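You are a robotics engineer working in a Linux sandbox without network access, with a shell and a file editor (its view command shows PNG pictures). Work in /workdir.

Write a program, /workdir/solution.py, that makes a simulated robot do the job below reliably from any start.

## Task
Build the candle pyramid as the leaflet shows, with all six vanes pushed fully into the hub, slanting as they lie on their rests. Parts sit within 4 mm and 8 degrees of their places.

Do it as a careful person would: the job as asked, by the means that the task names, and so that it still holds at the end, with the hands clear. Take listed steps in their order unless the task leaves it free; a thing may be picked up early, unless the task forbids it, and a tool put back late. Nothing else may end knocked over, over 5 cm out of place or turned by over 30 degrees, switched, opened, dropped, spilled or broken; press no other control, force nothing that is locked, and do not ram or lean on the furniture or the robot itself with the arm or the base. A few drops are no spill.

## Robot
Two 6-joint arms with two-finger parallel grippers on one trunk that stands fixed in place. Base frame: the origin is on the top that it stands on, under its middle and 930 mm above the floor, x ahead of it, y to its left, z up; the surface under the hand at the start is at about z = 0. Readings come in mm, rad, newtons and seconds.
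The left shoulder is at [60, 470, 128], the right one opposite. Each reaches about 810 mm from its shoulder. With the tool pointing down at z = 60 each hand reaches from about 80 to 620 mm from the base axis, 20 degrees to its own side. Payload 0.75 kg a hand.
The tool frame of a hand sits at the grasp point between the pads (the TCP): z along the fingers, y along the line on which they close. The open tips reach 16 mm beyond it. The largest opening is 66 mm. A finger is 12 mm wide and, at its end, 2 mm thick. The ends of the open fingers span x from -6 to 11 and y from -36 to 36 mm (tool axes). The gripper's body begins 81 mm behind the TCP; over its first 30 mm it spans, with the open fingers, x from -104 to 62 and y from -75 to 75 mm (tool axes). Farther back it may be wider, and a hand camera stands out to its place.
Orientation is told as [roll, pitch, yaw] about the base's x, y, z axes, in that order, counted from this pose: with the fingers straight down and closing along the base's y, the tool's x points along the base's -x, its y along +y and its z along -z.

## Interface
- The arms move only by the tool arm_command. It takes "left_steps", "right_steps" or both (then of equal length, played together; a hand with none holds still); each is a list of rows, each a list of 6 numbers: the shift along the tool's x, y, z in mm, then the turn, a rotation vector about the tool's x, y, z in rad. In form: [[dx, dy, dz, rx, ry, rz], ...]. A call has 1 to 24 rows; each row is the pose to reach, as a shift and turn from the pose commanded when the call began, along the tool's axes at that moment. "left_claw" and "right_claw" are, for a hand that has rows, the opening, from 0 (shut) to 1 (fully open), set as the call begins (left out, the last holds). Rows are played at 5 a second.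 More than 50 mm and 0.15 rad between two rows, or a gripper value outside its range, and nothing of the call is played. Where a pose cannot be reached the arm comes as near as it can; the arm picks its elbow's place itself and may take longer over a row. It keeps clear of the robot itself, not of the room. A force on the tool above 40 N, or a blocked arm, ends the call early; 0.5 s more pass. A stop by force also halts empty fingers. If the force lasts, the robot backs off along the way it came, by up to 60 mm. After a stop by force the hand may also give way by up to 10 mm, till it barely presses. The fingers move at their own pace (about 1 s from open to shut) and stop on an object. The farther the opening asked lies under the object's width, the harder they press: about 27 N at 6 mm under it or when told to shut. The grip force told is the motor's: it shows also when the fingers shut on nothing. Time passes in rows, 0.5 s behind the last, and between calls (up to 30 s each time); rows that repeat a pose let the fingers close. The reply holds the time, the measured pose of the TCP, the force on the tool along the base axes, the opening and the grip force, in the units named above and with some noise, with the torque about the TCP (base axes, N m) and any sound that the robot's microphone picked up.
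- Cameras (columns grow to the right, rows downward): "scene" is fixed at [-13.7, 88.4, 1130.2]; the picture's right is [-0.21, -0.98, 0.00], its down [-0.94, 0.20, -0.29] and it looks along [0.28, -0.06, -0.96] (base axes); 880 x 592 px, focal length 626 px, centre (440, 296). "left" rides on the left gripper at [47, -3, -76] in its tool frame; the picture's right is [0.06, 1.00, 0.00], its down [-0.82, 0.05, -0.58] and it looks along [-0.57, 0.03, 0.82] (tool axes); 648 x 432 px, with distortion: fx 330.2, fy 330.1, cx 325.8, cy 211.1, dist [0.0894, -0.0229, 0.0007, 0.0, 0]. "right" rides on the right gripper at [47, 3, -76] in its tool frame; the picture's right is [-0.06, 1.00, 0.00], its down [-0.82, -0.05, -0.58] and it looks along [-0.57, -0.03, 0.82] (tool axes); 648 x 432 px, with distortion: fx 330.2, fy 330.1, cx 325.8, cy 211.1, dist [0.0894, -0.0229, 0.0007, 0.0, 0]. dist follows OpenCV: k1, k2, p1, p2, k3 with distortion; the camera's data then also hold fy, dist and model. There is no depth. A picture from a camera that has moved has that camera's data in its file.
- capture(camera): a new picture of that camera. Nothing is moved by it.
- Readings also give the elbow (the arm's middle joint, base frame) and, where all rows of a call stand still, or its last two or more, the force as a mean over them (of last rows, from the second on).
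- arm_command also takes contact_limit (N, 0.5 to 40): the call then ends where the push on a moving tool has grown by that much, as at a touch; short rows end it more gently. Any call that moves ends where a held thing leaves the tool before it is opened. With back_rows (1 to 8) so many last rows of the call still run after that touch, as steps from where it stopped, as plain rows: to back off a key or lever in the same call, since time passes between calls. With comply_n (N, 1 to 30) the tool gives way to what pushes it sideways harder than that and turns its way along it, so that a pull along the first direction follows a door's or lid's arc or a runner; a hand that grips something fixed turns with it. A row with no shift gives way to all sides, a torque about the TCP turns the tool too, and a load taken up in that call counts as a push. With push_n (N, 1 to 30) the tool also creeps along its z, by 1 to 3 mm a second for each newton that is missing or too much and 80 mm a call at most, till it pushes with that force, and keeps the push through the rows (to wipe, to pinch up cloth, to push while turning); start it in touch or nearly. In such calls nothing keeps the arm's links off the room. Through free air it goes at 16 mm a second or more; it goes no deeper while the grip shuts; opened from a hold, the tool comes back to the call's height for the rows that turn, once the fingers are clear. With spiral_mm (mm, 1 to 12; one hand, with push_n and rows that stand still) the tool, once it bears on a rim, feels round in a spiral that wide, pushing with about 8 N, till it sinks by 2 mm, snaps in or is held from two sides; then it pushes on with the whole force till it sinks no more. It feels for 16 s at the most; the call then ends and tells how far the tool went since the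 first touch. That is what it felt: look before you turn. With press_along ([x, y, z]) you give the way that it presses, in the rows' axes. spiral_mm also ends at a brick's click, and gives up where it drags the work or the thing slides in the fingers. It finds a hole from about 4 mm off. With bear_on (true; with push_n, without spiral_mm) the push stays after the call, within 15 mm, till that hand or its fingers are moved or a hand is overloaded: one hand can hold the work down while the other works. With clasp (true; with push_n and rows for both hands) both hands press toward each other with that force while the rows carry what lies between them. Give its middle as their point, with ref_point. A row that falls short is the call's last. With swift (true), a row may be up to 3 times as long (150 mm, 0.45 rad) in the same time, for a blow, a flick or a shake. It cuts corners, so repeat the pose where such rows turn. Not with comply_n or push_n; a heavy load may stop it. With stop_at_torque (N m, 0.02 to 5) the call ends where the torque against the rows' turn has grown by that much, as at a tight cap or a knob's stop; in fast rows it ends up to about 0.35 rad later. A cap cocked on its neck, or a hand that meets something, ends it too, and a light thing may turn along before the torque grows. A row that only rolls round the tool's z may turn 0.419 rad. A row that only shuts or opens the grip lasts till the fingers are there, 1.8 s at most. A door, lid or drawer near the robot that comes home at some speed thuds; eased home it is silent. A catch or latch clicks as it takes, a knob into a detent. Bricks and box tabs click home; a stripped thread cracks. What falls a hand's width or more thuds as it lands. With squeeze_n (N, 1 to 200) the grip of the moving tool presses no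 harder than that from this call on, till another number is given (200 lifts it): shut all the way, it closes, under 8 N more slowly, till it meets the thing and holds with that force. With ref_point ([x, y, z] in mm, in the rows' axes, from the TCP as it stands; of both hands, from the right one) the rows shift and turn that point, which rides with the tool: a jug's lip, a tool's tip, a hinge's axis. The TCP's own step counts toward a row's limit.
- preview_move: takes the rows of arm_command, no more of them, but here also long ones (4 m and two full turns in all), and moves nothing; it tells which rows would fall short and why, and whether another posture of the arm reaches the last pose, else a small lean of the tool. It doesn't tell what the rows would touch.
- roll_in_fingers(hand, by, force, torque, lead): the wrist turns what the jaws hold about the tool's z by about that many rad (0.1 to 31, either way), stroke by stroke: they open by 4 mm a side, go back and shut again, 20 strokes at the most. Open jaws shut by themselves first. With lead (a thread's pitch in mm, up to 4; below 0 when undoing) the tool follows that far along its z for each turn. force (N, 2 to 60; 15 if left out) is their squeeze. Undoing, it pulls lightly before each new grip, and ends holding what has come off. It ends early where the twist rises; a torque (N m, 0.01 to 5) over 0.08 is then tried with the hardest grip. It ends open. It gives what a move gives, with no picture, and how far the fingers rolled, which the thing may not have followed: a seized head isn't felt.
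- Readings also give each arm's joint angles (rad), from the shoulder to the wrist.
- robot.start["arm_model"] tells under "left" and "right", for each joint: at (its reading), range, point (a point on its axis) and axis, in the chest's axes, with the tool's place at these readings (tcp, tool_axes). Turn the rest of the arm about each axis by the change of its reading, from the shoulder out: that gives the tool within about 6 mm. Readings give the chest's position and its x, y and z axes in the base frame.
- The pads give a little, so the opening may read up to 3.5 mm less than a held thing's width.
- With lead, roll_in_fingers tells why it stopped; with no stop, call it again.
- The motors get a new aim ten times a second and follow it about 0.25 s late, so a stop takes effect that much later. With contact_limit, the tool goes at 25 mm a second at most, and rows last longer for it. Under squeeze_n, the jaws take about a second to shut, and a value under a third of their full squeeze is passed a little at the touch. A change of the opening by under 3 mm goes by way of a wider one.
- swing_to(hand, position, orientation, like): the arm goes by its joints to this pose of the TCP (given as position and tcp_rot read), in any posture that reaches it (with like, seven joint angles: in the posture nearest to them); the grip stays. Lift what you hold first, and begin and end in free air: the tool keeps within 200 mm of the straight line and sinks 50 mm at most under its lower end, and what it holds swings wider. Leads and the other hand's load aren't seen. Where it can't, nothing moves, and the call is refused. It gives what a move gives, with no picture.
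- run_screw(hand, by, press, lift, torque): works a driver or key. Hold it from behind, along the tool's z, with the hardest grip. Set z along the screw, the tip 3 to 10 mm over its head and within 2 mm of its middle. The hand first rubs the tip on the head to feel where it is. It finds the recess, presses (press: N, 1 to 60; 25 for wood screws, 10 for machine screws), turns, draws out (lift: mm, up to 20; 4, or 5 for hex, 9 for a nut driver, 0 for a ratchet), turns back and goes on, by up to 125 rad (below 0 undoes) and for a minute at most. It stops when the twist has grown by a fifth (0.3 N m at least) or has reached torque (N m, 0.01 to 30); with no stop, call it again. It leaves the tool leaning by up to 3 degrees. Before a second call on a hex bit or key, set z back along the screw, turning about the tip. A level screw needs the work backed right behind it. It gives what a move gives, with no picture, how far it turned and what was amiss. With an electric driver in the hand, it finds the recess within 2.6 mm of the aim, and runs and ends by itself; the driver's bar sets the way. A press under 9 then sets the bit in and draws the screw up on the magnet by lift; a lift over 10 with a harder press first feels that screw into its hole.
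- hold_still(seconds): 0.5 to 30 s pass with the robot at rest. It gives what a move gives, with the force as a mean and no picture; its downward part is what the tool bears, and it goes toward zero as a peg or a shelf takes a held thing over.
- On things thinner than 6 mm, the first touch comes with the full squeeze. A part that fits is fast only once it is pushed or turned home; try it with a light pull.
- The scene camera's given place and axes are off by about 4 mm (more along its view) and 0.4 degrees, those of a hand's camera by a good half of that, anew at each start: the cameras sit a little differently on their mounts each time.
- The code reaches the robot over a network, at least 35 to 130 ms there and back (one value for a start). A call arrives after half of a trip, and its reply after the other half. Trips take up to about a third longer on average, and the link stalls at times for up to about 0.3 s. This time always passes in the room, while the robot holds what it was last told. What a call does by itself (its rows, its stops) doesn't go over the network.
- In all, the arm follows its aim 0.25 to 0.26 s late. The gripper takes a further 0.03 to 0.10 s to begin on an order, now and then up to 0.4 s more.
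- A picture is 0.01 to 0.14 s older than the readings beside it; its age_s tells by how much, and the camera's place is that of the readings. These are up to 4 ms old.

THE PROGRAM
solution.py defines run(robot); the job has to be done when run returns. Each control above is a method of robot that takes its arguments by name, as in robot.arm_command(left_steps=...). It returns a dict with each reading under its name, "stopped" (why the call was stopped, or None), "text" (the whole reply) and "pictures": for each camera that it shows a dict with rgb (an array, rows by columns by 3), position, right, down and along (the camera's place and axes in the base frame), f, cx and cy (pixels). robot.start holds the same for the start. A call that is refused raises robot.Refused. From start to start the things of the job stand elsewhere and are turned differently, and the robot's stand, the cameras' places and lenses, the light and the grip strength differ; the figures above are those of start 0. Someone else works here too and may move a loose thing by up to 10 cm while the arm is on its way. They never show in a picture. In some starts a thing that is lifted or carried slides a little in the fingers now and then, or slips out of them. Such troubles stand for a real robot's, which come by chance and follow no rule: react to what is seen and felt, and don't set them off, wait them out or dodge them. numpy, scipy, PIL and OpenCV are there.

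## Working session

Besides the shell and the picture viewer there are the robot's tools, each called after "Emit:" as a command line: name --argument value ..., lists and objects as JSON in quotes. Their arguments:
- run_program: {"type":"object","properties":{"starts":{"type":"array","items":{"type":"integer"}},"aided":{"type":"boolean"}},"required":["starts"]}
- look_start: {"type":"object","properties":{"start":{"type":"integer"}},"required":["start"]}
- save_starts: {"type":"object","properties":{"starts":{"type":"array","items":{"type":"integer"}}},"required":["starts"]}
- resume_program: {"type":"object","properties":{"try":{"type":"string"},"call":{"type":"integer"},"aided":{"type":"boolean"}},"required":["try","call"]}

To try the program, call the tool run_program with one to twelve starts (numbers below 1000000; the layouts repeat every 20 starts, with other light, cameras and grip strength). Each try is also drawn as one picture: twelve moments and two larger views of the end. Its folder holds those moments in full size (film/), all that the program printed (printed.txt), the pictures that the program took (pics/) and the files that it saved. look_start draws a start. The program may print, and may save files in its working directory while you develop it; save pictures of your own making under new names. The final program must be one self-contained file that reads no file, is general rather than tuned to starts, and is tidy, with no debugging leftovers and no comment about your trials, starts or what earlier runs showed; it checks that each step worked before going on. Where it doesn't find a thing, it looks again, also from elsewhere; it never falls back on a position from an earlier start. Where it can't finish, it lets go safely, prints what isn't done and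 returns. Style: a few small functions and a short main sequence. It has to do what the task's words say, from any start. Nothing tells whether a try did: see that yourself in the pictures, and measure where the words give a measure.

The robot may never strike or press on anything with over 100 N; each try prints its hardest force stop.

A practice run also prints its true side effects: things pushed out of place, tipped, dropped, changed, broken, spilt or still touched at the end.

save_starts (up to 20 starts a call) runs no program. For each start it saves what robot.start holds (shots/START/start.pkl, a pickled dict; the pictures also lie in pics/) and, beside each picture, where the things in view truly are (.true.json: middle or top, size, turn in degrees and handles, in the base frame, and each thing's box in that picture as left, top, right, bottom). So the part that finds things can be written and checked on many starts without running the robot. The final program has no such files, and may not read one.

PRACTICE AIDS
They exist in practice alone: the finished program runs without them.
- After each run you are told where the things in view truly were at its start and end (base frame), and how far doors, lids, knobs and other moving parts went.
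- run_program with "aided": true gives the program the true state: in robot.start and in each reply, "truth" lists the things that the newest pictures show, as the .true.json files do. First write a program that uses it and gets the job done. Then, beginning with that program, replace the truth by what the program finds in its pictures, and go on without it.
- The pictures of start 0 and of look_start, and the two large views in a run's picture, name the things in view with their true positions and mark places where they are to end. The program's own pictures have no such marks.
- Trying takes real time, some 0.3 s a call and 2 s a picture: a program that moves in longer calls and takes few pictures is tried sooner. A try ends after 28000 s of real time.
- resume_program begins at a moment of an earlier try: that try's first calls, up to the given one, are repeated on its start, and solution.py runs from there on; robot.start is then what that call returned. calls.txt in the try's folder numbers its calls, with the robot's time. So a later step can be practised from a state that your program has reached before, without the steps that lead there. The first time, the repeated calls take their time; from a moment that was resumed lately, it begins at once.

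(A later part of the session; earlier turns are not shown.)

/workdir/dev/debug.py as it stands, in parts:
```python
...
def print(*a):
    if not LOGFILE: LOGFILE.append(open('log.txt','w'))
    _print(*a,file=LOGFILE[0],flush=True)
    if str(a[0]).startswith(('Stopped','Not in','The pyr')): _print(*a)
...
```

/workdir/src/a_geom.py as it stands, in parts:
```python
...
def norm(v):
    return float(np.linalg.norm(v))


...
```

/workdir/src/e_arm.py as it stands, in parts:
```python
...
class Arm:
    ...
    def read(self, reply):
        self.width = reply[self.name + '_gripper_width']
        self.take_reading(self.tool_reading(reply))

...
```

```bash
cd /workdir; cat src/*.py > solution.py; cp -r src bak/src_n; python3 -m py_compile solution.py; awk 'length>120' solution.py | wc -l; grep -n 'print(\|open(\|pickle\|truth\|time\.' solution.py; head -22 solution.py; diff bak/solution_clean_027.py solution.py
```

```text
0
919:        """Come to a pose along `way` with every joint moving, so that friction leaves much the same miss each time."""
2260:            print('Setback:', problem)
2288:            print('While clearing the hands:', problem)
2291:    print(f'Not in place: {listed}' if listed else 'The pyramid is built.')
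2300:        print('Stopped:', problem)
"""Builds the candle pyramid: turntable, singers, pillars, roof cross, hub and vanes, in that order.

Shapes of the kit are fitted to the cameras' pictures. That tells where the parts are, where the hands truly are and
how a part sits in the fingers. One hand puts a part in while the other watches, and a step that is not seen to have
worked is tried again from where things then stand. All poses are in the axes of the mat, which is found first.
"""
import collections
import contextlib
import functools
import itertools

import cv2
import numpy as np
from scipy.sparse.csgraph import dijkstra
from scipy.spatial import ConvexHull
from scipy.spatial.transform import Rotation

rad, deg = np.radians, np.degrees
X, Y, Z = np.eye(3)


class Failed(Exception):
1017a1018
>         self.faint = False                              # whether it may lie on something of its own colour
1098c1099
<             if share > 0.4 and all(norm(spot - blank[:2]) > 70 for blank in part.blanks):
---
>             if share > (0.15 if part.faint else 0.4) and all(norm(spot - blank[:2]) > 70 for blank in part.blanks):
1702c1703
<         part.blanks.clear()
---
>         part.blanks, part.faint = [], True
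1758c1759
<     arm.held, part.fitted = part, False
---
>     arm.held, part.fitted, part.faint = part, False, False
1761c1762,1763
< def lift(arm):
---
> def lift(bench, arm):
>     """Draw the held part out of its hole, and raise it till it is clear of what stands round it."""
1763c1765,1782
<     arm.move(shifted(arm.tool(), 18 * (axis if axis[2] > 0.85 else Z) + 17 * Z), 12.0)
---
>     upright = axis[2] > 0.85 and arm.held.kind is not CROSS
>     arm.move(shifted(arm.tool(), 18 * (axis if upright else Z) + 17 * Z), 12.0)
>     for _ in range(5):
>         if gap_at(bench, arm, arm.q) > 0:
>             break
>         arm.move(shifted(arm.tool(), 25 * Z), 12.0)
> 
> 
> def set_down(bench, arm):
>     """Lower the held part till it comes to bear on whatever is under it, and let go."""
>     T = arm.tool()
>     for _ in range(150):
>         q = arm.joints_for(shifted(T, -2 * Z))
>         if not within_limits(q) or gap_at(bench, arm, q) <= 0:
>             break
>         T = shifted(T, -2 * Z)
>     arm.move(T, 8.0)
>     let_go(arm, arm.held)
1810c1829
<         lift(arm)
---
>         lift(bench, arm)
2101c2120
<             lift(arm)
---
>             lift(bench, arm)
2252a2272,2281
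> def clear_hand(bench, arm):
>     """Lay down what the hand still holds, on the spot if it cannot be taken anywhere better, and park the hand."""
>     if arm.held:
>         with contextlib.suppress(Failed, ValueError):
>             free_hand(bench, arm)
>     if arm.held:
>         set_down(bench, arm)
>     park(bench, arm)
> 
> 
2254c2283
<     """Lay down what is still held, take the hands clear and say what is not done."""
---
>     """Take the hands clear and say what is not done."""
2257,2259c2286
<             if arm.held:
<                 free_hand(bench, arm)
<             park(bench, arm)
---
>             clear_hand(bench, arm)
```

Emit:
run_program --starts '[200,201,202,203,204,205,206,207,208,209,210,211]'

```text
start 200: the program ran to its end; ended at 1014 s after 682 calls; force stops 0; side effects: none; picture: runs/034_start200/film.png
truly, at the start (base frame, mm): green turntable middle [169.0, 142.0, 77.0], turned 110.0 degrees; carol singer middle [496.0, -117.0, 42.0], turned -167.0 degrees; carol singer middle [321.0, -465.0, 30.0], turned -101.0 degrees; carol singer middle [495.0, -404.0, 42.0], turned -89.0 degrees; turned pillar middle [270.0, 285.0, 81.0], turned -90.0 degrees; turned pillar middle [330.0, 285.0, 81.0], turned -90.0 degrees; turned pillar middle [390.0, 285.0, 81.0], turned -90.0 degrees; turned pillar middle [450.0, 285.0, 81.0], turned -90.0 degrees; roof cross middle [472.0, 155.0, 18.0], turned -45.0 degrees; vane hub middle [476.0, -463.0, 20.0], turned -11.0 degrees; pyramid vane middle [259.0, -245.0, 30.0], turned -91.0 degrees; pyramid vane middle [259.0, -377.0, 30.0], turned -91.0 degrees; pyramid vane middle [329.0, -245.0, 30.0], turned -91.0 degrees; pyramid vane middle [329.0, -377.0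, 30.0], turned -91.0 degrees; pyramid vane middle [399.0, -245.0, 30.0], turned -91.0 degrees; pyramid vane middle [399.0, -377.0, 30.0], turned -91.0 degrees
truly, at the end (base frame, mm): green turntable middle [360.0, -60.0, 103.0], turned -134.0 degrees; carol singer middle [350.0, -23.0, 69.0], turned 178.0 degrees; carol singer middle [397.0, -69.0, 69.0], turned -117.0 degrees; carol singer middle [334.0, -87.0, 69.0], turned 1.0 degrees; turned pillar middle [421.0, 0.0, 87.0], turned 165.0 degrees; turned pillar middle [300.0, -120.0, 87.0], turned 164.0 degrees; turned pillar middle [300.0, 0.0, 87.0], turned -165.0 degrees; turned pillar middle [420.0, -120.0, 87.0], turned -61.0 degrees; roof cross middle [361.0, -60.0, 148.0], turned -135.0 degrees; vane hub middle [360.0, -59.0, 186.0], turned 160.0 degrees; pyramid vane middle [410.0, -19.0, 175.0], turned 38.0 degrees; pyramid vane middle [312.0, -100.0, 176.0], turned -140.0 degrees; pyramid vane middle [421.0, -80.0, 175.0], turned -19.0 degrees; pyramid vane middle [301.0, -36.0, 175.0], turned 158.0 degrees; pyramid vane middle [373.0, -122.0, 175.0], turned -78.0 degrees; pyramid vane middle [351.0, 3.0, 175.0], turned 98.0 degrees
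Setback: the right arm cannot reach
The pyramid is built.

start 201: the program ran to its end; ended at 892 s after 656 calls; force stops 0; side effects: none; picture: runs/034_start201/film.png
truly, at the start (base frame, mm): green turntable middle [132.0, 232.0, 84.0], turned 13.0 degrees; carol singer middle [404.0, -155.0, 42.0], turned -1.0 degrees; carol singer middle [398.0, -212.0, 42.0], turned 38.0 degrees; carol singer middle [399.0, -354.0, 42.0], turned -170.0 degrees; turned pillar middle [280.0, 335.0, 81.0], turned -90.0 degrees; turned pillar middle [340.0, 335.0, 81.0], turned -90.0 degrees; turned pillar middle [400.0, 335.0, 81.0], turned -90.0 degrees; roof cross middle [422.0, 205.0, 18.0], turned -45.0 degrees; vane hub middle [443.0, -413.0, 20.0], turned 38.0 degrees; pyramid vane middle [209.0, -195.0, 30.0], turned -91.0 degrees; pyramid vane middle [209.0, -327.0, 30.0], turned -91.0 degrees; pyramid vane middle [279.0, -195.0, 30.0], turned -91.0 degrees; pyramid vane middle [279.0, -327.0, 30.0], turned -91.0 degrees; pyramid vane middle [349.0, -195.0, 30.0], turned -91.0 degrees; pyramid vane middle [349.0, -327.0, 30.0], turned -91.0 degrees; pyramid base middle [310.0, -10.0, 27.0], turned -90.0 degrees
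truly, at the end (base frame, mm): green turntable middle [311.0, -10.0, 103.0], turned 124.0 degrees; carol singer middle [289.0, 22.0, 69.0], turned 32.0 degrees; carol singer middle [294.0, -43.0, 69.0], turned 11.0 degrees; carol singer middle [349.0, -7.0, 69.0], turned 164.0 degrees; turned pillar middle [370.0, -70.0, 87.0], turned -16.0 degrees; turned pillar middle [371.0, 50.0, 87.0], turned -75.0 degrees; turned pillar middle [250.0, -70.0, 87.0], turned 165.0 degrees; turned pillar middle [250.0, 50.0, 87.0], turned 179.0 degrees; roof cross middle [311.0, -9.0, 148.0], turned -135.0 degrees; vane hub middle [311.0, -9.0, 186.0], turned 164.0 degrees; pyramid vane middle [357.0, 34.0, 175.0], turned 43.0 degrees; pyramid vane middle [265.0, -53.0, 176.0], turned -137.0 degrees; pyramid vane middle [372.0, -27.0, 175.0], turned -16.0 degrees; pyramid vane middle [250.0, 9.0, 175.0], turned 162.0 degrees; pyramid vane middle [328.0, -71.0, 175.0], turned -75.0 degrees; pyramid vane middle [297.0, 53.0, 175.0], turned 102.0 degrees
The pyramid is built.

start 202: the program ran to its end; ended at 966 s after 661 calls; force stops 0; side effects: none; picture: runs/034_start202/film.png
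truly, at the start (base frame, mm): green turntable middle [119.0, 195.0, 79.0], turned 88.0 degrees; carol singer middle [447.0, -384.0, 10.0], turned -170.0 degrees; carol singer middle [163.0, -229.0, 42.0], turned 7.0 degrees; carol singer middle [407.0, -155.0, 42.0], turned 147.0 degrees; turned pillar middle [220.0, 385.0, 81.0], turned -90.0 degrees; turned pillar middle [280.0, 385.0, 81.0], turned -90.0 degrees; turned pillar middle [340.0, 385.0, 81.0], turned -90.0 degrees; turned pillar middle [400.0, 385.0, 81.0], turned -90.0 degrees; roof cross middle [422.0, 255.0, 18.0], turned -45.0 degrees; vane hub middle [125.0, -308.0, 20.0], turned -45.0 degrees; pyramid vane middle [209.0, -145.0, 30.0], turned -91.0 degrees; pyramid vane middle [209.0, -277.0, 30.0], turned -91.0 degrees; pyramid vane middle [279.0, -145.0, 30.0], turned -91.0 degrees; pyramid vane middle [279.0, -277.0, 30.0], turned -91.0 degrees; pyramid vane middle [349.0, -145.0, 30.0], turned -91.0 degrees; pyramid vane middle [349.0, -277.0, 30.0], turned -91.0 degrees
truly, at the end (base frame, mm): green turntable middle [308.0, 36.0, 103.0], turned 117.0 degrees; carol singer middle [287.0, 4.0, 69.0], turned -87.0 degrees; carol singer middle [346.0, 34.0, 69.0], turned -88.0 degrees; carol singer middle [290.0, 69.0, 69.0], turned -157.0 degrees; turned pillar middle [367.0, -25.0, 87.0], turned 0.0 degrees; turned pillar middle [367.0, 96.0, 87.0], turned -165.0 degrees; turned pillar middle [247.0, -24.0, 87.0], turned 165.0 degrees; turned pillar middle [247.0, 96.0, 87.0], turned -179.0 degrees; roof cross middle [307.0, 36.0, 148.0], turned -135.0 degrees; vane hub middle [308.0, 35.0, 186.0], turned 116.0 degrees; pyramid vane middle [344.0, 88.0, 175.0], turned 55.0 degrees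; pyramid vane middle [272.0, -17.0, 176.0], turned -124.0 degrees; pyramid vane middle [371.0, 31.0, 175.0], turned -4.0 degrees; pyramid vane middle [245.0, 41.0, 176.0], turned 174.0 degrees; pyramid vane middle [336.0, -21.0, 175.0], turned -63.0 degrees; pyramid vane middle [281.0, 93.0, 175.0], turned 114.0 degrees
The pyramid is built.

start 203: the program ran to its end; ended at 972 s after 719 calls; force stops 0; side effects: none; picture: runs/034_start203/film.png
truly, at the start (base frame, mm): green turntable middle [115.0, 219.0, 79.0], turned 13.0 degrees; carol singer middle [146.0, 86.0, 30.0], turned 136.0 degrees; carol singer middle [386.0, -128.0, 22.0], turned 86.0 degrees; carol singer middle [444.0, -58.0, 42.0], turned 84.0 degrees; turned pillar middle [220.0, 385.0, 81.0], turned -90.0 degrees; turned pillar middle [280.0, 385.0, 81.0], turned -90.0 degrees; turned pillar middle [340.0, 385.0, 81.0], turned -90.0 degrees; turned pillar middle [400.0, 385.0, 81.0], turned -90.0 degrees; roof cross middle [422.0, 255.0, 18.0], turned -45.0 degrees; vane hub middle [447.0, -366.0, 20.0], turned 15.0 degrees; pyramid vane middle [209.0, -145.0, 30.0], turned -91.0 degrees; pyramid vane middle [209.0, -277.0, 30.0], turned -91.0 degrees; pyramid vane middle [279.0, -145.0, 30.0], turned -91.0 degrees; pyramid vane middle [279.0, -277.0, 30.0], turned -91.0 degrees; pyramid vane middle [349.0, -145.0, 30.0], turned -90.0 degrees; pyramid vane middle [349.0, -277.0, 30.0], turned -91.0 degrees
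truly, at the end (base frame, mm): green turntable middle [310.0, 40.0, 103.0], turned 115.0 degrees; carol singer middle [295.0, 75.0, 69.0], turned 164.0 degrees; carol singer middle [289.0, 9.0, 69.0], turned -5.0 degrees; carol singer middle [348.0, 37.0, 69.0], turned 96.0 degrees; turned pillar middle [370.0, -20.0, 87.0], turned -15.0 degrees; turned pillar middle [370.0, 100.0, 87.0], turned -90.0 degrees; turned pillar middle [250.0, -20.0, 87.0], turned 165.0 degrees; turned pillar middle [250.0, 100.0, 87.0], turned 165.0 degrees; roof cross middle [310.0, 40.0, 148.0], turned -45.0 degrees; vane hub middle [310.0, 40.0, 186.0], turned 179.0 degrees; pyramid vane middle [344.0, 95.0, 175.0], turned 58.0 degrees; pyramid vane middle [279.0, -14.0, 176.0], turned -120.0 degrees; pyramid vane middle [374.0, 40.0, 175.0], turned -1.0 degrees; pyramid vane middle [246.0, 43.0, 175.0], turned 177.0 degrees; pyramid vane middle [342.0, -15.0, 175.0], turned -60.0 degrees; pyramid vane middle [281.0, 96.0, 175.0], turned 118.0 degrees
The pyramid is built.

start 204: the program ran to its end; ended at 933 s after 687 calls; force stops 0; side effects: none; picture: runs/034_start204/film.png
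truly, at the start (base frame, mm): green turntable middle [144.0, 244.0, 84.0], turned 168.0 degrees; carol singer middle [132.0, -100.0, 30.0], turned 87.0 degrees; carol singer middle [310.0, -385.0, 30.0], turned -52.0 degrees; carol singer middle [444.0, -58.0, 42.0], turned -96.0 degrees; turned pillar middle [280.0, 385.0, 81.0], turned -90.0 degrees; turned pillar middle [340.0, 385.0, 81.0], turned -90.0 degrees; turned pillar middle [400.0, 385.0, 81.0], turned -90.0 degrees; roof cross middle [422.0, 255.0, 18.0], turned -45.0 degrees; vane hub middle [442.0, -345.0, 29.0], turned 123.0 degrees; pyramid vane middle [209.0, -145.0, 30.0], turned -91.0 degrees; pyramid vane middle [209.0, -277.0, 30.0], turned -91.0 degrees; pyramid vane middle [279.0, -145.0, 30.0], turned -91.0 degrees; pyramid vane middle [279.0, -277.0, 30.0], turned -91.0 degrees; pyramid vane middle [349.0, -145.0, 30.0], turned -91.0 degrees; pyramid vane middle [349.0, -277.0, 30.0], turned -91.0 degrees; pyramid base middle [310.0, 40.0, 27.0], turned -90.0 degrees
truly, at the end (base frame, mm): green turntable middle [310.0, 41.0, 103.0], turned -133.0 degrees; carol singer middle [299.0, 78.0, 69.0], turned 89.0 degrees; carol singer middle [284.0, 13.0, 69.0], turned -99.0 degrees; carol singer middle [347.0, 33.0, 69.0], turned -93.0 degrees; turned pillar middle [370.0, -19.0, 87.0], turned 0.0 degrees; turned pillar middle [370.0, 101.0, 87.0], turned -165.0 degrees; turned pillar middle [250.0, -19.0, 87.0], turned 165.0 degrees; turned pillar middle [250.0, 101.0, 87.0], turned 150.0 degrees; roof cross middle [310.0, 42.0, 148.0], turned -135.0 degrees; vane hub middle [310.0, 41.0, 186.0], turned -67.0 degrees; pyramid vane middle [349.0, 91.0, 175.0], turned 52.0 degrees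; pyramid vane middle [273.0, -10.0, 176.0], turned -127.0 degrees; pyramid vane middle [374.0, 33.0, 175.0], turned -7.0 degrees; pyramid vane middle [247.0, 50.0, 175.0], turned 172.0 degrees; pyramid vane middle [337.0, -17.0, 175.0], turned -65.0 degrees; pyramid vane middle [287.0, 100.0, 175.0], turned 112.0 degrees
The pyramid is built.

start 205: the program ran to its end; ended at 849 s after 622 calls; force stops 0; side effects: none; picture: runs/034_start205/film.png
truly, at the start (base frame, mm): green turntable middle [111.0, 144.0, 77.0], turned 3.0 degrees; carol singer middle [337.0, -364.0, 30.0], turned -115.0 degrees; carol singer middle [401.0, -191.0, 42.0], turned 87.0 degrees; carol singer middle [445.0, -292.0, 42.0], turned 88.0 degrees; turned pillar middle [220.0, 385.0, 81.0], turned -90.0 degrees; turned pillar middle [280.0, 385.0, 81.0], turned -90.0 degrees; turned pillar middle [340.0, 385.0, 81.0], turned -90.0 degrees; turned pillar middle [400.0, 385.0, 81.0], turned -90.0 degrees; roof cross middle [422.0, 255.0, 18.0], turned -45.0 degrees; vane hub middle [431.0, -375.0, 20.0], turned 76.0 degrees; pyramid vane middle [209.0, -145.0, 30.0], turned -91.0 degrees; pyramid vane middle [209.0, -277.0, 30.0], turned -91.0 degrees; pyramid vane middle [279.0, -145.0, 30.0], turned -91.0 degrees; pyramid vane middle [279.0, -277.0, 30.0], turned -91.0 degrees; pyramid vane middle [349.0, -145.0, 30.0], turned -91.0 degrees; pyramid vane middle [349.0, -277.0, 30.0], turned -91.0 degrees
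truly, at the end (base frame, mm): green turntable middle [310.0, 40.0, 103.0], turned 120.0 degrees; carol singer middle [348.0, 40.0, 69.0], turned -145.0 degrees; carol singer middle [291.0, 73.0, 69.0], turned 147.0 degrees; carol singer middle [291.0, 7.0, 69.0], turned 163.0 degrees; turned pillar middle [370.0, -20.0, 87.0], turned -15.0 degrees; turned pillar middle [370.0, 100.0, 87.0], turned -90.0 degrees; turned pillar middle [250.0, -20.0, 87.0], turned 165.0 degrees; turned pillar middle [250.0, 100.0, 87.0], turned -180.0 degrees; roof cross middle [311.0, 40.0, 148.0], turned -45.0 degrees; vane hub middle [311.0, 40.0, 186.0], turned -65.0 degrees; pyramid vane middle [348.0, 92.0, 175.0], turned 54.0 degrees; pyramid vane middle [275.0, -12.0, 176.0], turned -124.0 degrees; pyramid vane middle [374.0, 35.0, 175.0], turned -5.0 degrees; pyramid vane middle [247.0, 47.0, 176.0], turned 174.0 degrees; pyramid vane middle [338.0, -17.0, 175.0], turned -65.0 degrees; pyramid vane middle [285.0, 98.0, 175.0], turned 113.0 degrees
The pyramid is built.

start 206: the program ran to its end; ended at 980 s after 698 calls; force stops 0; side effects: none; picture: runs/034_start206/film.png
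truly, at the start (base frame, mm): green turntable middle [146.0, 93.0, 77.0], turned 134.0 degrees; carol singer middle [501.0, 28.0, 42.0], turned 123.0 degrees; carol singer middle [457.0, -153.0, 42.0], turned 80.0 degrees; carol singer middle [229.0, -78.0, 42.0], turned -88.0 degrees; turned pillar middle [330.0, 335.0, 81.0], turned -90.0 degrees; turned pillar middle [390.0, 335.0, 81.0], turned -90.0 degrees; turned pillar middle [450.0, 335.0, 81.0], turned -90.0 degrees; roof cross middle [472.0, 205.0, 18.0], turned -45.0 degrees; pyramid vane middle [259.0, -195.0, 30.0], turned -91.0 degrees; pyramid vane middle [259.0, -327.0, 30.0], turned -91.0 degrees; pyramid vane middle [329.0, -195.0, 30.0], turned -91.0 degrees; pyramid vane middle [329.0, -327.0, 30.0], turned -91.0 degrees; pyramid vane middle [399.0, -195.0, 30.0], turned -91.0 degrees; pyramid vane middle [399.0, -327.0, 30.0], turned -91.0 degrees; pyramid base middle [360.0, -10.0, 27.0], turned -90.0 degrees; pyramid parts board middle [390.0, -10.0, 18.0], turned -90.0 degrees
truly, at the end (base frame, mm): green turntable middle [360.0, -10.0, 103.0], turned -134.0 degrees; carol singer middle [350.0, 26.0, 69.0], turned 79.0 degrees; carol singer middle [334.0, -38.0, 69.0], turned 111.0 degrees; carol singer middle [397.0, -20.0, 69.0], turned -135.0 degrees; turned pillar middle [421.0, -70.0, 87.0], turned -15.0 degrees; turned pillar middle [421.0, 50.0, 87.0], turned -60.0 degrees; turned pillar middle [300.0, -70.0, 87.0], turned 164.0 degrees; turned pillar middle [301.0, 50.0, 87.0], turned -165.0 degrees; roof cross middle [361.0, -10.0, 148.0], turned -45.0 degrees; vane hub middle [360.0, -10.0, 186.0], turned 173.0 degrees; pyramid vane middle [400.0, 40.0, 175.0], turned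 52.0 degrees; pyramid vane middle [323.0, -61.0, 176.0], turned -127.0 degrees; pyramid vane middle [424.0, -17.0, 175.0], turned -7.0 degrees; pyramid vane middle [298.0, -1.0, 176.0], turned 172.0 degrees; pyramid vane middle [386.0, -68.0, 175.0], turned -66.0 degrees; pyramid vane middle [337.0, 49.0, 175.0], turned 111.0 degrees
Setback: the right arm cannot reach
The pyramid is built.

start 207: the program ran to its end; ended at 1284 s after 845 calls; force stops 0; side effects: none; picture: runs/034_start207/film.png
truly, at the start (base frame, mm): green turntable middle [290.0, 145.0, 94.0], turned -90.0 degrees; carol singer middle [454.0, -225.0, 42.0], turned 60.0 degrees; carol singer middle [546.0, -248.0, 22.0], turned -90.0 degrees; carol singer middle [465.0, -291.0, 42.0], turned -139.0 degrees; turned pillar middle [270.0, 285.0, 81.0], turned -90.0 degrees; turned pillar middle [330.0, 285.0, 81.0], turned -90.0 degrees; turned pillar middle [390.0, 285.0, 81.0], turned -90.0 degrees; turned pillar middle [450.0, 285.0, 81.0], turned -90.0 degrees; roof cross middle [472.0, 155.0, 18.0], turned -45.0 degrees; vane hub middle [493.0, -476.0, 20.0], turned -100.0 degrees; pyramid vane middle [259.0, -245.0, 30.0], turned -91.0 degrees; pyramid vane middle [259.0, -377.0, 30.0], turned -91.0 degrees; pyramid vane middle [329.0, -245.0, 30.0], turned -91.0 degrees; pyramid vane middle [329.0, -377.0, 30.0], turned -91.0 degrees; pyramid vane middle [399.0, -245.0, 30.0], turned -91.0 degrees; pyramid vane middle [399.0, -377.0, 30.0], turned -91.0 degrees
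truly, at the end (base frame, mm): green turntable middle [360.0, -60.0, 103.0], turned -143.0 degrees; carol singer middle [355.0, -22.0, 69.0], turned 94.0 degrees; carol singer middle [329.0, -83.0, 69.0], turned -66.0 degrees; carol singer middle [395.0, -75.0, 69.0], turned 169.0 degrees; turned pillar middle [420.0, 0.0, 87.0], turned 165.0 degrees; turned pillar middle [300.0, -120.0, 87.0], turned 152.0 degrees; turned pillar middle [299.0, 0.0, 87.0], turned -165.0 degrees; turned pillar middle [420.0, -120.0, 87.0], turned -60.0 degrees; roof cross middle [360.0, -60.0, 148.0], turned -135.0 degrees; vane hub middle [360.0, -60.0, 186.0], turned 111.0 degrees; pyramid vane middle [401.0, -11.0, 175.0], turned 50.0 degrees; pyramid vane middle [321.0, -109.0, 176.0], turned -128.0 degrees; pyramid vane middle [422.0, -70.0, 175.0], turned -9.0 degrees; pyramid vane middle [297.0, -48.0, 175.0], turned 169.0 degrees; pyramid vane middle [384.0, -119.0, 175.0], turned -68.0 degrees; pyramid vane middle [339.0, 0.0, 175.0], turned 109.0 degrees
Setback: the turntable left the fingers
Setback: the fingers were held back on their way to the singer
Setback: the fingers shut to 0.2 mm on the singer
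The pyramid is built.

start 208: the program ran to its end; ended at 932 s after 644 calls; force stops 0; side effects: none; picture: runs/034_start208/film.png
truly, at the start (base frame, mm): green turntable middle [136.0, 279.0, 77.0], turned 134.0 degrees; carol singer middle [414.0, -161.0, 42.0], turned 109.0 degrees; carol singer middle [115.0, -278.0, 10.0], turned 92.0 degrees; carol singer middle [383.0, -212.0, 22.0], turned 90.0 degrees; turned pillar middle [220.0, 385.0, 81.0], turned -90.0 degrees; turned pillar middle [280.0, 385.0, 81.0], turned -90.0 degrees; turned pillar middle [340.0, 385.0, 81.0], turned -90.0 degrees; turned pillar middle [400.0, 385.0, 81.0], turned -90.0 degrees; roof cross middle [422.0, 255.0, 18.0], turned -45.0 degrees; vane hub middle [454.0, -351.0, 27.0], turned -165.0 degrees; pyramid vane middle [209.0, -145.0, 30.0], turned -91.0 degrees; pyramid vane middle [209.0, -277.0, 30.0], turned -91.0 degrees; pyramid vane middle [279.0, -145.0, 30.0], turned -91.0 degrees; pyramid vane middle [279.0, -277.0, 30.0], turned -91.0 degrees; pyramid vane middle [349.0, -145.0, 30.0], turned -91.0 degrees; pyramid vane middle [349.0, -277.0, 30.0], turned -91.0 degrees
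truly, at the end (base frame, mm): green turntable middle [310.0, 40.0, 103.0], turned -120.0 degrees; carol singer middle [291.0, 73.0, 69.0], turned -175.0 degrees; carol singer middle [291.0, 7.0, 69.0], turned -66.0 degrees; carol singer middle [348.0, 40.0, 69.0], turned 59.0 degrees; turned pillar middle [370.0, -20.0, 87.0], turned 0.0 degrees; turned pillar middle [370.0, 100.0, 87.0], turned -165.0 degrees; turned pillar middle [250.0, -20.0, 87.0], turned 165.0 degrees; turned pillar middle [250.0, 100.0, 87.0], turned 165.0 degrees; roof cross middle [310.0, 40.0, 148.0], turned -135.0 degrees; vane hub middle [310.0, 40.0, 186.0], turned -5.0 degrees; pyramid vane middle [347.0, 92.0, 175.0], turned 54.0 degrees; pyramid vane middle [274.0, -11.0, 176.0], turned -126.0 degrees; pyramid vane middle [374.0, 35.0, 175.0], turned -5.0 degrees; pyramid vane middle [247.0, 47.0, 175.0], turned 174.0 degrees; pyramid vane middle [338.0, -17.0, 175.0], turned -64.0 degrees; pyramid vane middle [284.0, 98.0, 175.0], turned 114.0 degrees
The pyramid is built.

start 209: the program ran to its end; ended at 898 s after 655 calls; force stops 0; side effects: none; picture: runs/034_start209/film.png
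truly, at the start (base frame, mm): green turntable middle [196.0, 208.0, 79.0], turned -111.0 degrees; carol singer middle [505.0, -24.0, 42.0], turned -140.0 degrees; carol singer middle [213.0, -272.0, 42.0], turned -26.0 degrees; carol singer middle [490.0, -260.0, 45.0], turned -90.0 degrees; turned pillar middle [270.0, 335.0, 81.0], turned -90.0 degrees; turned pillar middle [330.0, 335.0, 81.0], turned -90.0 degrees; turned pillar middle [390.0, 335.0, 81.0], turned -90.0 degrees; turned pillar middle [450.0, 335.0, 81.0], turned -90.0 degrees; roof cross middle [472.0, 205.0, 18.0], turned -45.0 degrees; vane hub middle [189.0, -356.0, 26.0], turned 59.0 degrees; pyramid vane middle [259.0, -195.0, 30.0], turned -91.0 degrees; pyramid vane middle [259.0, -327.0, 30.0], turned -91.0 degrees; pyramid vane middle [329.0, -195.0, 30.0], turned -91.0 degrees; pyramid vane middle [329.0, -327.0, 30.0], turned -91.0 degrees; pyramid vane middle [399.0, -195.0, 30.0], turned -91.0 degrees; pyramid vane middle [399.0, -327.0, 30.0], turned -91.0 degrees
truly, at the end (base frame, mm): green turntable middle [361.0, -10.0, 103.0], turned -16.0 degrees; carol singer middle [397.0, -21.0, 69.0], turned -110.0 degrees; carol singer middle [351.0, 27.0, 69.0], turned 47.0 degrees; carol singer middle [333.0, -37.0, 69.0], turned -15.0 degrees; turned pillar middle [420.0, -70.0, 87.0], turned 0.0 degrees; turned pillar middle [420.0, 50.0, 87.0], turned -60.0 degrees; turned pillar middle [300.0, -70.0, 87.0], turned 165.0 degrees; turned pillar middle [300.0, 50.0, 87.0], turned -165.0 degrees; roof cross middle [361.0, -10.0, 148.0], turned -45.0 degrees; vane hub middle [361.0, -10.0, 186.0], turned -7.0 degrees; pyramid vane middle [400.0, 40.0, 175.0], turned 52.0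 degrees; pyramid vane middle [324.0, -61.0, 176.0], turned -126.0 degrees; pyramid vane middle [424.0, -18.0, 175.0], turned -7.0 degrees; pyramid vane middle [298.0, -1.0, 176.0], turned 171.0 degrees; pyramid vane middle [387.0, -68.0, 175.0], turned -66.0 degrees; pyramid vane middle [337.0, 49.0, 175.0], turned 111.0 degrees
Setback: no way to put the pillar in as it is held
The pyramid is built.

start 210: the program ran to its end; ended at 1012 s after 666 calls; force stops 0; side effects: none; picture: runs/034_start210/film.png
truly, at the start (base frame, mm): green turntable middle [204.0, 236.0, 84.0], turned -90.0 degrees; carol singer middle [160.0, -168.0, 30.0], turned -38.0 degrees; carol singer middle [492.0, -427.0, 10.0], turned 0.0 degrees; carol singer middle [164.0, -377.0, 10.0], turned 92.0 degrees; turned pillar middle [270.0, 335.0, 81.0], turned -90.0 degrees; turned pillar middle [330.0, 335.0, 81.0], turned -90.0 degrees; turned pillar middle [390.0, 335.0, 81.0], turned -90.0 degrees; turned pillar middle [450.0, 335.0, 81.0], turned -90.0 degrees; roof cross middle [472.0, 205.0, 18.0], turned -45.0 degrees; vane hub middle [490.0, -335.0, 32.0], turned -90.0 degrees; pyramid vane middle [259.0, -195.0, 30.0], turned -91.0 degrees; pyramid vane middle [259.0, -327.0, 30.0], turned -91.0 degrees; pyramid vane middle [329.0, -195.0, 30.0], turned -91.0 degrees; pyramid vane middle [329.0, -327.0, 30.0], turned -91.0 degrees; pyramid vane middle [399.0, -195.0, 30.0], turned -91.0 degrees; pyramid vane middle [399.0, -327.0, 30.0], turned -91.0 degrees
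truly, at the end (base frame, mm): green turntable middle [360.0, -10.0, 103.0], turned -4.0 degrees; carol singer middle [344.0, 24.0, 69.0], turned 15.0 degrees; carol singer middle [339.0, -41.0, 69.0], turned 178.0 degrees; carol singer middle [398.0, -13.0, 69.0], turned 30.0 degrees; turned pillar middle [420.0, -70.0, 87.0], turned 0.0 degrees; turned pillar middle [420.0, 50.0, 87.0], turned -60.0 degrees; turned pillar middle [300.0, -70.0, 87.0], turned 165.0 degrees; turned pillar middle [300.0, 50.0, 87.0], turned -165.0 degrees; roof cross middle [360.0, -9.0, 148.0], turned -135.0 degrees; vane hub middle [361.0, -10.0, 186.0], turned 36.0 degrees; pyramid vane middle [413.0, 27.0, 175.0], turned 34.0 degrees; pyramid vane middle [309.0, -47.0, 176.0], turned -144.0 degrees; pyramid vane middle [419.0, -36.0, 175.0], turned -25.0 degrees; pyramid vane middle [303.0, 18.0, 176.0], turned 154.0 degrees; pyramid vane middle [368.0, -74.0, 175.0], turned -84.0 degrees; pyramid vane middle [356.0, 54.0, 175.0], turned 94.0 degrees
truly, parts that move: end chest top drawer slides from 0 (shut) to 420 (open) mm: 0 at the start, 0 to 0 on the way, 0 at the end
The pyramid is built.

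start 211: the program ran to its end; ended at 858 s after 647 calls; force stops 0; side effects: none; picture: runs/034_start211/film.png
truly, at the start (base frame, mm): green turntable middle [145.0, 249.0, 84.0], turned 124.0 degrees; carol singer middle [440.0, -90.0, 45.0], turned -90.0 degrees; carol singer middle [452.0, -43.0, 42.0], turned 15.0 degrees; turned pillar middle [220.0, 385.0, 81.0], turned -90.0 degrees; turned pillar middle [280.0, 385.0, 81.0], turned -90.0 degrees; turned pillar middle [340.0, 385.0, 81.0], turned -90.0 degrees; turned pillar middle [400.0, 385.0, 81.0], turned -90.0 degrees; roof cross middle [422.0, 255.0, 18.0], turned -45.0 degrees; vane hub middle [127.0, -323.0, 20.0], turned -170.0 degrees; pyramid vane middle [209.0, -145.0, 30.0], turned -91.0 degrees; pyramid vane middle [209.0, -277.0, 30.0], turned -91.0 degrees; pyramid vane middle [279.0, -145.0, 30.0], turned -91.0 degrees; pyramid vane middle [279.0, -277.0, 30.0], turned -91.0 degrees; pyramid vane middle [349.0, -145.0, 30.0], turned -91.0 degrees; pyramid vane middle [349.0, -277.0, 30.0], turned -91.0 degrees; pyramid base middle [310.0, 40.0, 27.0], turned -90.0 degrees
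truly, at the end (base frame, mm): green turntable middle [310.0, 40.0, 103.0], turned -121.0 degrees; carol singer middle [348.0, 39.0, 69.0], turned -76.0 degrees; carol singer middle [291.0, 8.0, 69.0], turned 178.0 degrees; carol singer middle [292.0, 73.0, 69.0], turned 15.0 degrees; turned pillar middle [370.0, -20.0, 87.0], turned 0.0 degrees; turned pillar middle [370.0, 100.0, 87.0], turned -89.0 degrees; turned pillar middle [250.0, -20.0, 87.0], turned 165.0 degrees; turned pillar middle [250.0, 100.0, 87.0], turned -179.0 degrees; roof cross middle [310.0, 41.0, 148.0], turned -45.0 degrees; vane hub middle [311.0, 40.0, 186.0], turned -5.0 degrees; pyramid vane middle [348.0, 91.0, 175.0], turned 53.0 degrees; pyramid vane middle [275.0, -12.0, 176.0], turned -124.0 degrees; pyramid vane middle [374.0, 34.0, 175.0], turned -6.0 degrees; pyramid vane middle [247.0, 48.0, 176.0], turned 173.0 degrees; pyramid vane middle [337.0, -18.0, 175.0], turned -65.0 degrees; pyramid vane middle [285.0, 98.0, 175.0], turned 113.0 degrees
The pyramid is built.
```

```bash
cd /workdir; python3 - <<'E'
import pickle,glob,re,numpy as np
for run in sorted(glob.glob('runs/02[689]_*')+glob.glob('runs/030_*')):
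    ks=sorted(glob.glob(run+'/K*.pkl')); 
    if not ks: continue
    P=[];C=[]
    for k in ks:
        K=pickle.load(open(k,'rb')); P.append(K['state']['base'][:2,3]); C.append(K['call'])
    P=np.array(P); d=np.linalg.norm(P,axis=1)
    if d[-1]>1.3:
        st=[(int(m[3]),m[1]+m[2]) for m in re.finditer(r'== state before (\w+) (\d+) call (\d+)',open(run+'/log.txt').read())]
        out=[]
        for i,(c,n) in enumerate(st):
            j=min(np.searchsorted(C,st[i+1][0]) if i+1<len(st) else len(C)-1,len(C)-1); out.append('%s %.1f'%(n[:3],d[j]))
        print(run,P[-1].round(1),' '.join(out))
E
grep -v capture runs/034_start202/calls.txt | sed -n '1,3p' | cut -c1-250
```

```text
runs/028_start165 [-0.7 -2.7] tur 0.3 sin 2.8 sin 3.2 sin 2.9 pil 3.0 pil 3.5 pil 2.9 pil 3.2 cro 2.9 hub 2.9 van 2.9 rot 3.0 van 3.1 rot 3.0 van 3.0 rot 2.9 van 3.0 rot 2.9 van 2.9 rot 2.9 van 2.8
2 1.5 s swing_to
3 5.0 s arm_command
4 5.9 s swing_to
```

View /workdir/runs/034_start202/film.png

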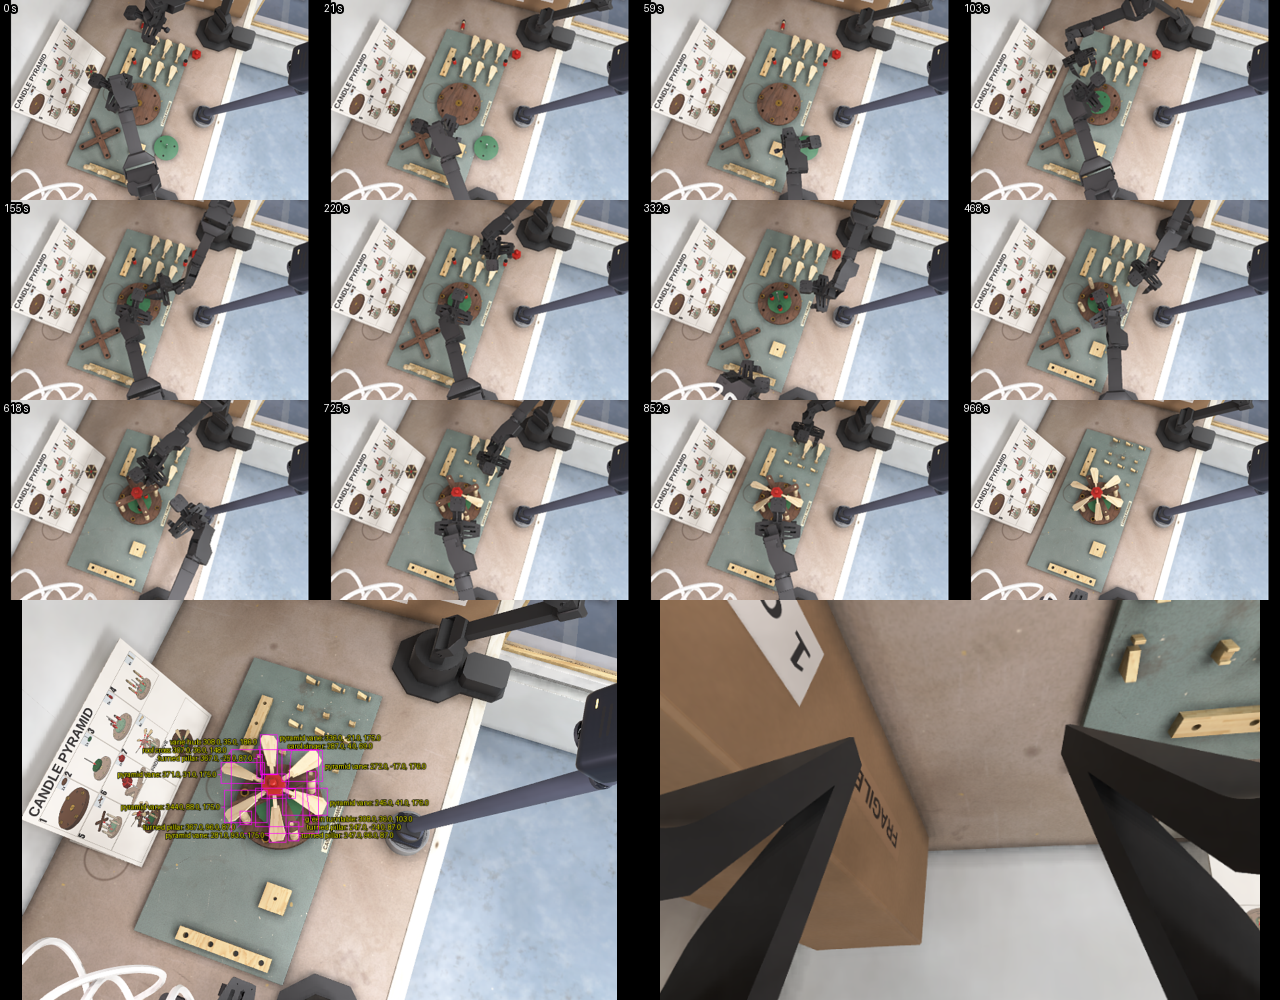

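```bash
cd /workdir; awk '/state before singer/{n++} n==1' runs/028_start165/log.txt | cut -c1-235; awk '$2>95 && $2<200' runs/034_start202/calls.txt | awk '{printf "%s:%s ", $1, substr($4,1,3)} END{print ""}'; ls runs/034_start202/pics | grep png | sed -n '22,60p' | tr '\n' ' '
```

```text
== state before singer 2 call 64 t104
 look18 c67 t104 l 0.4mm 0.08d r 0.1mm 0.01d marks 0.83/1065 base 0.86 cpu0.4
 look19 c69 t111 r 0.6mm 0.13d marks 0.64/277 base 1.00 cpu0.2
 identify singer True [ 134.7 -333.1   12. ] tilt1.1 yaw-0.0 cpu0.5
 judged singer False short -26.9 aside 337.3 turned 1.1
 grasp singer right [ 134.7 -333.1   12. ] tilt1.1 yaw-0.0 az-17 lean25 dn cost 0.6 cpu2.0
 look20 c71 t117 r 0.2mm 0.07d marks 0.57/336 base 1.00 | singer 0.92/310 d1.3,1.5 [ 134.9 -332.    11.4] tilt0.8 yaw-0.0 cpu0.3
  gripped 18.6
 look21 c81 t133 l 1.6mm 0.15d r 2.2mm 0.11d marks 0.89/1075 base 0.95 | singer 0.76/199 d0.7,1.1 [-15.9 -31.4  77.9] tilt1.1 yaw75.0 | turntable 0.96/768 d0.1,0.2 [ 0.5 -0.2 24.6] tilt0.0 yaw120.0 cpu0.8
   run_in 12 miss [ 0.2 -1.3 -1.5] nudge [-0.1  0.6  0.8]
   run_in 4 miss [-0.   0.3  0.3] nudge [-0.1  0.5  0.6]
 look22 c85 t140 l 0.6mm 0.04d r 1.0mm 0.26d marks 0.88/1024 base 0.93 | singer 0.81/205 d0.2,0.3 [-18.3 -31.9  52.1] tilt0.4 yaw74.7 | turntable 0.94/781 d0.1,0.1 [ 0.5 -0.2 24.6] tilt0.0 yaw119.9 cpu0.8
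   run_in -5.0 miss [0.2 0.7 3.7] nudge [-0.1  0.5  0.6]
 peek23 c88 t144 | singer 0.85/214 d0.9,0.3 | turntable 0.92/701 d0.9,1.6 => short 8.1 aside 0.8 rot [ 0.2  1.4 -1. ] off [ 0.7 -0.1  8.1] 
 peek24 c91 t145 | singer 0.83/210 d0.9,2.6 | turntable 0.93/716 d0.9,1.2 => short 8.3 aside 0.9 rot [0.6 3.6 0.2] off [0.9 0.1 8.3] 
 look25 c94 t147 l 0.1mm 0.01d r 1.1mm 0.07d marks 0.89/1059 base 0.94 | singer 0.78/205 d0.2,0.3 [-18.3 -33.1  54.1] tilt0.1 yaw76.0 | turntable 0.94/795 d0.4,0.6 [ 0.6  0.4 24.6] tilt0.0 yaw121.7 cpu0.8
   run_in -5.0 miss [-0.6  0.4  3.7] nudge [-0.3  0.1  0.6]
 peek26 c97 t151 | singer 0.79/199 d0.8,0.7 | turntable 0.92/720 d0.5,1.1 => short 8.1 aside 0.8 rot [ 0.2  1.4 -0.7] off [0.7 0.4 8.1] 
 peek27 c100 t153 | singer 0.79/205 d0.9,0.7 | turntable 0.92/707 d0.8,1.5 => short 8.1 aside 0.7 rot [ 0.5  1.8 -0. ] off [0.6 0.3 8.1] 
 look28 c103 t155 l 0.1mm 0.01d r 0.9mm 0.14d marks 0.89/1067 base 0.95 | singer 0.76/202 d0.1,0.1 [-19.5 -36.2  50.6] tilt1.1 yaw77.2 | turntable 0.96/799 d0.7,0.9 [-0.4 -0.9 24.5] tilt0.0 yaw121.1 cpu0.9
   run_in -5.0 miss [-0.1 -0.1  4.1] nudge [-0.1 -0.2  0.6]
 peek29 c106 t159 | singer 0.79/204 d1.4,0.1 | turntable 0.94/764 d0.8,0.9 => short 8.3 aside 0.6 rot [ 0.1  0.5 -0.8] off [0.6 0.1 8.3] 
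 peek30 c109 t161 | singer 0.81/210 d1.4,0.3 | turntable 0.91/719 d1.2,1.1 => short 8.1 aside 0.7 rot [0.7 1.3 0.2] off [0.7 0.2 8.1] 
 look31 c112 t163 l 0.2mm 0.01d r 1.3mm 0.05d marks 0.88/1062 base 0.94 | singer 0.82/217 d0.1,0.1 [-17.4 -37.6  50.9] tilt0.7 yaw76.5 | turntable 0.95/788 d0.0,2.7 [-0.7 -1.8 24.5] tilt0.0 yaw124.4 cpu0.9
   run_in -5.0 miss [ 0.1 -0.9  3.7] nudge [-0.2 -0.5  0.6]
 peek32 c115 t167 | singer 0.81/210 d1.2,0.2 | turntable 0.89/678 d1.0,2.9 => short 8.7 aside 0.9 rot [ 0.5  3.  -0.3] off [ 0.4 -0.8  8.7] 
 look33 c118 t170 l 0.1mm 0.01d r 1.3mm 0.07d marks 0.89/1096 base 0.94 | singer 0.78/209 d0.1,0.2 [-17.3 -37.5  51.9] tilt0.2 yaw79.6 | turntable 0.92/779 d0.1,1.2 [-1.2 -2.7 24.6] tilt0.1 yaw125.9 cpu1.0
   run_in -5.0 miss [-0.7 -1.7  0.1] nudge [-0.6 -0.7  0.6]
 peek34 c121 t174 | singer 0.79/192 d1.5,0.1 | turntable 0.89/708 d0.5,1.5 => short 4.3 aside 0.9 rot [-0.1  0.2 -1.5] off [-0.7  0.6  4.3] 
 peek35 c124 t176 | singer 0.82/200 d1.5,0.2 | turntable 0.86/625 d0.5,2.4 => short 0.7 aside 0.1 rot [0.4 1.9 1.2] off [ 0.1 -0.1  0.7] 
 look36 c130 t181 l 0.1mm 0.02d r 1.0mm 0.07d marks 0.89/1227 base 0.94 | singer 0.89/262 d0.5,0.2 [-16.6 -37.9  39.4] tilt0.2 yaw81.4 | turntable 0.90/890 d0.1,0.2 [-1.1 -2.9 24.6] tilt0.1 yaw126.2 cpu1.0
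 judged singer True short 0.4 aside 0.0 turned 0.3
53:arm 54:cap 55:cap 56:arm 57:cap 58:cap 59:arm 60:cap 61:cap 62:arm 63:cap 64:cap 65:arm 66:arm 67:arm 68:arm 69:cap 70:cap 71:cap 72:cap 73:cap 74:arm 75:cap 76:arm 77:arm 78:cap 79:arm 80:arm 81:arm 82:arm 83:arm 84:arm 85:arm 86:arm 87:cap 88:cap 89:arm 90:arm 91:cap 92:cap 93:arm 94:cap 95:cap 96:arm 97:cap 98:cap 99:arm 100:cap 101:cap 102:arm 103:cap 104:cap 105:arm 106:cap 107:cap 108:arm 109:cap 110:cap 111:arm 112:cap 113:cap 114:arm 115:cap 116:cap 117:arm 118:cap 119:cap 120:arm 121:cap 122:cap 123:arm 124:cap 125:cap 126:arm 127:arm 128:cap 129:cap 130:arm 131:arm 132:arm 
060_right.png 064_left.png 065_right.png 068_left.png 069_right.png 071_left.png 072_right.png 075_left.png 076_right.png 078_left.png 079_right.png 085_left.png 086_right.png 087_scene.png 088_left.png 089_right.png 091_right.png 095_right.png 106_left.png 107_right.png 111_left.png 112_right.png 114_left.png 115_right.png 117_left.png 118_right.png 121_left.png 122_right.png 124_left.png 125_right.png 127_left.png 128_right.png 131_left.png 132_right.png 134_left.png 135_right.png 137_left.png 138_right.png 141_left.png 
```

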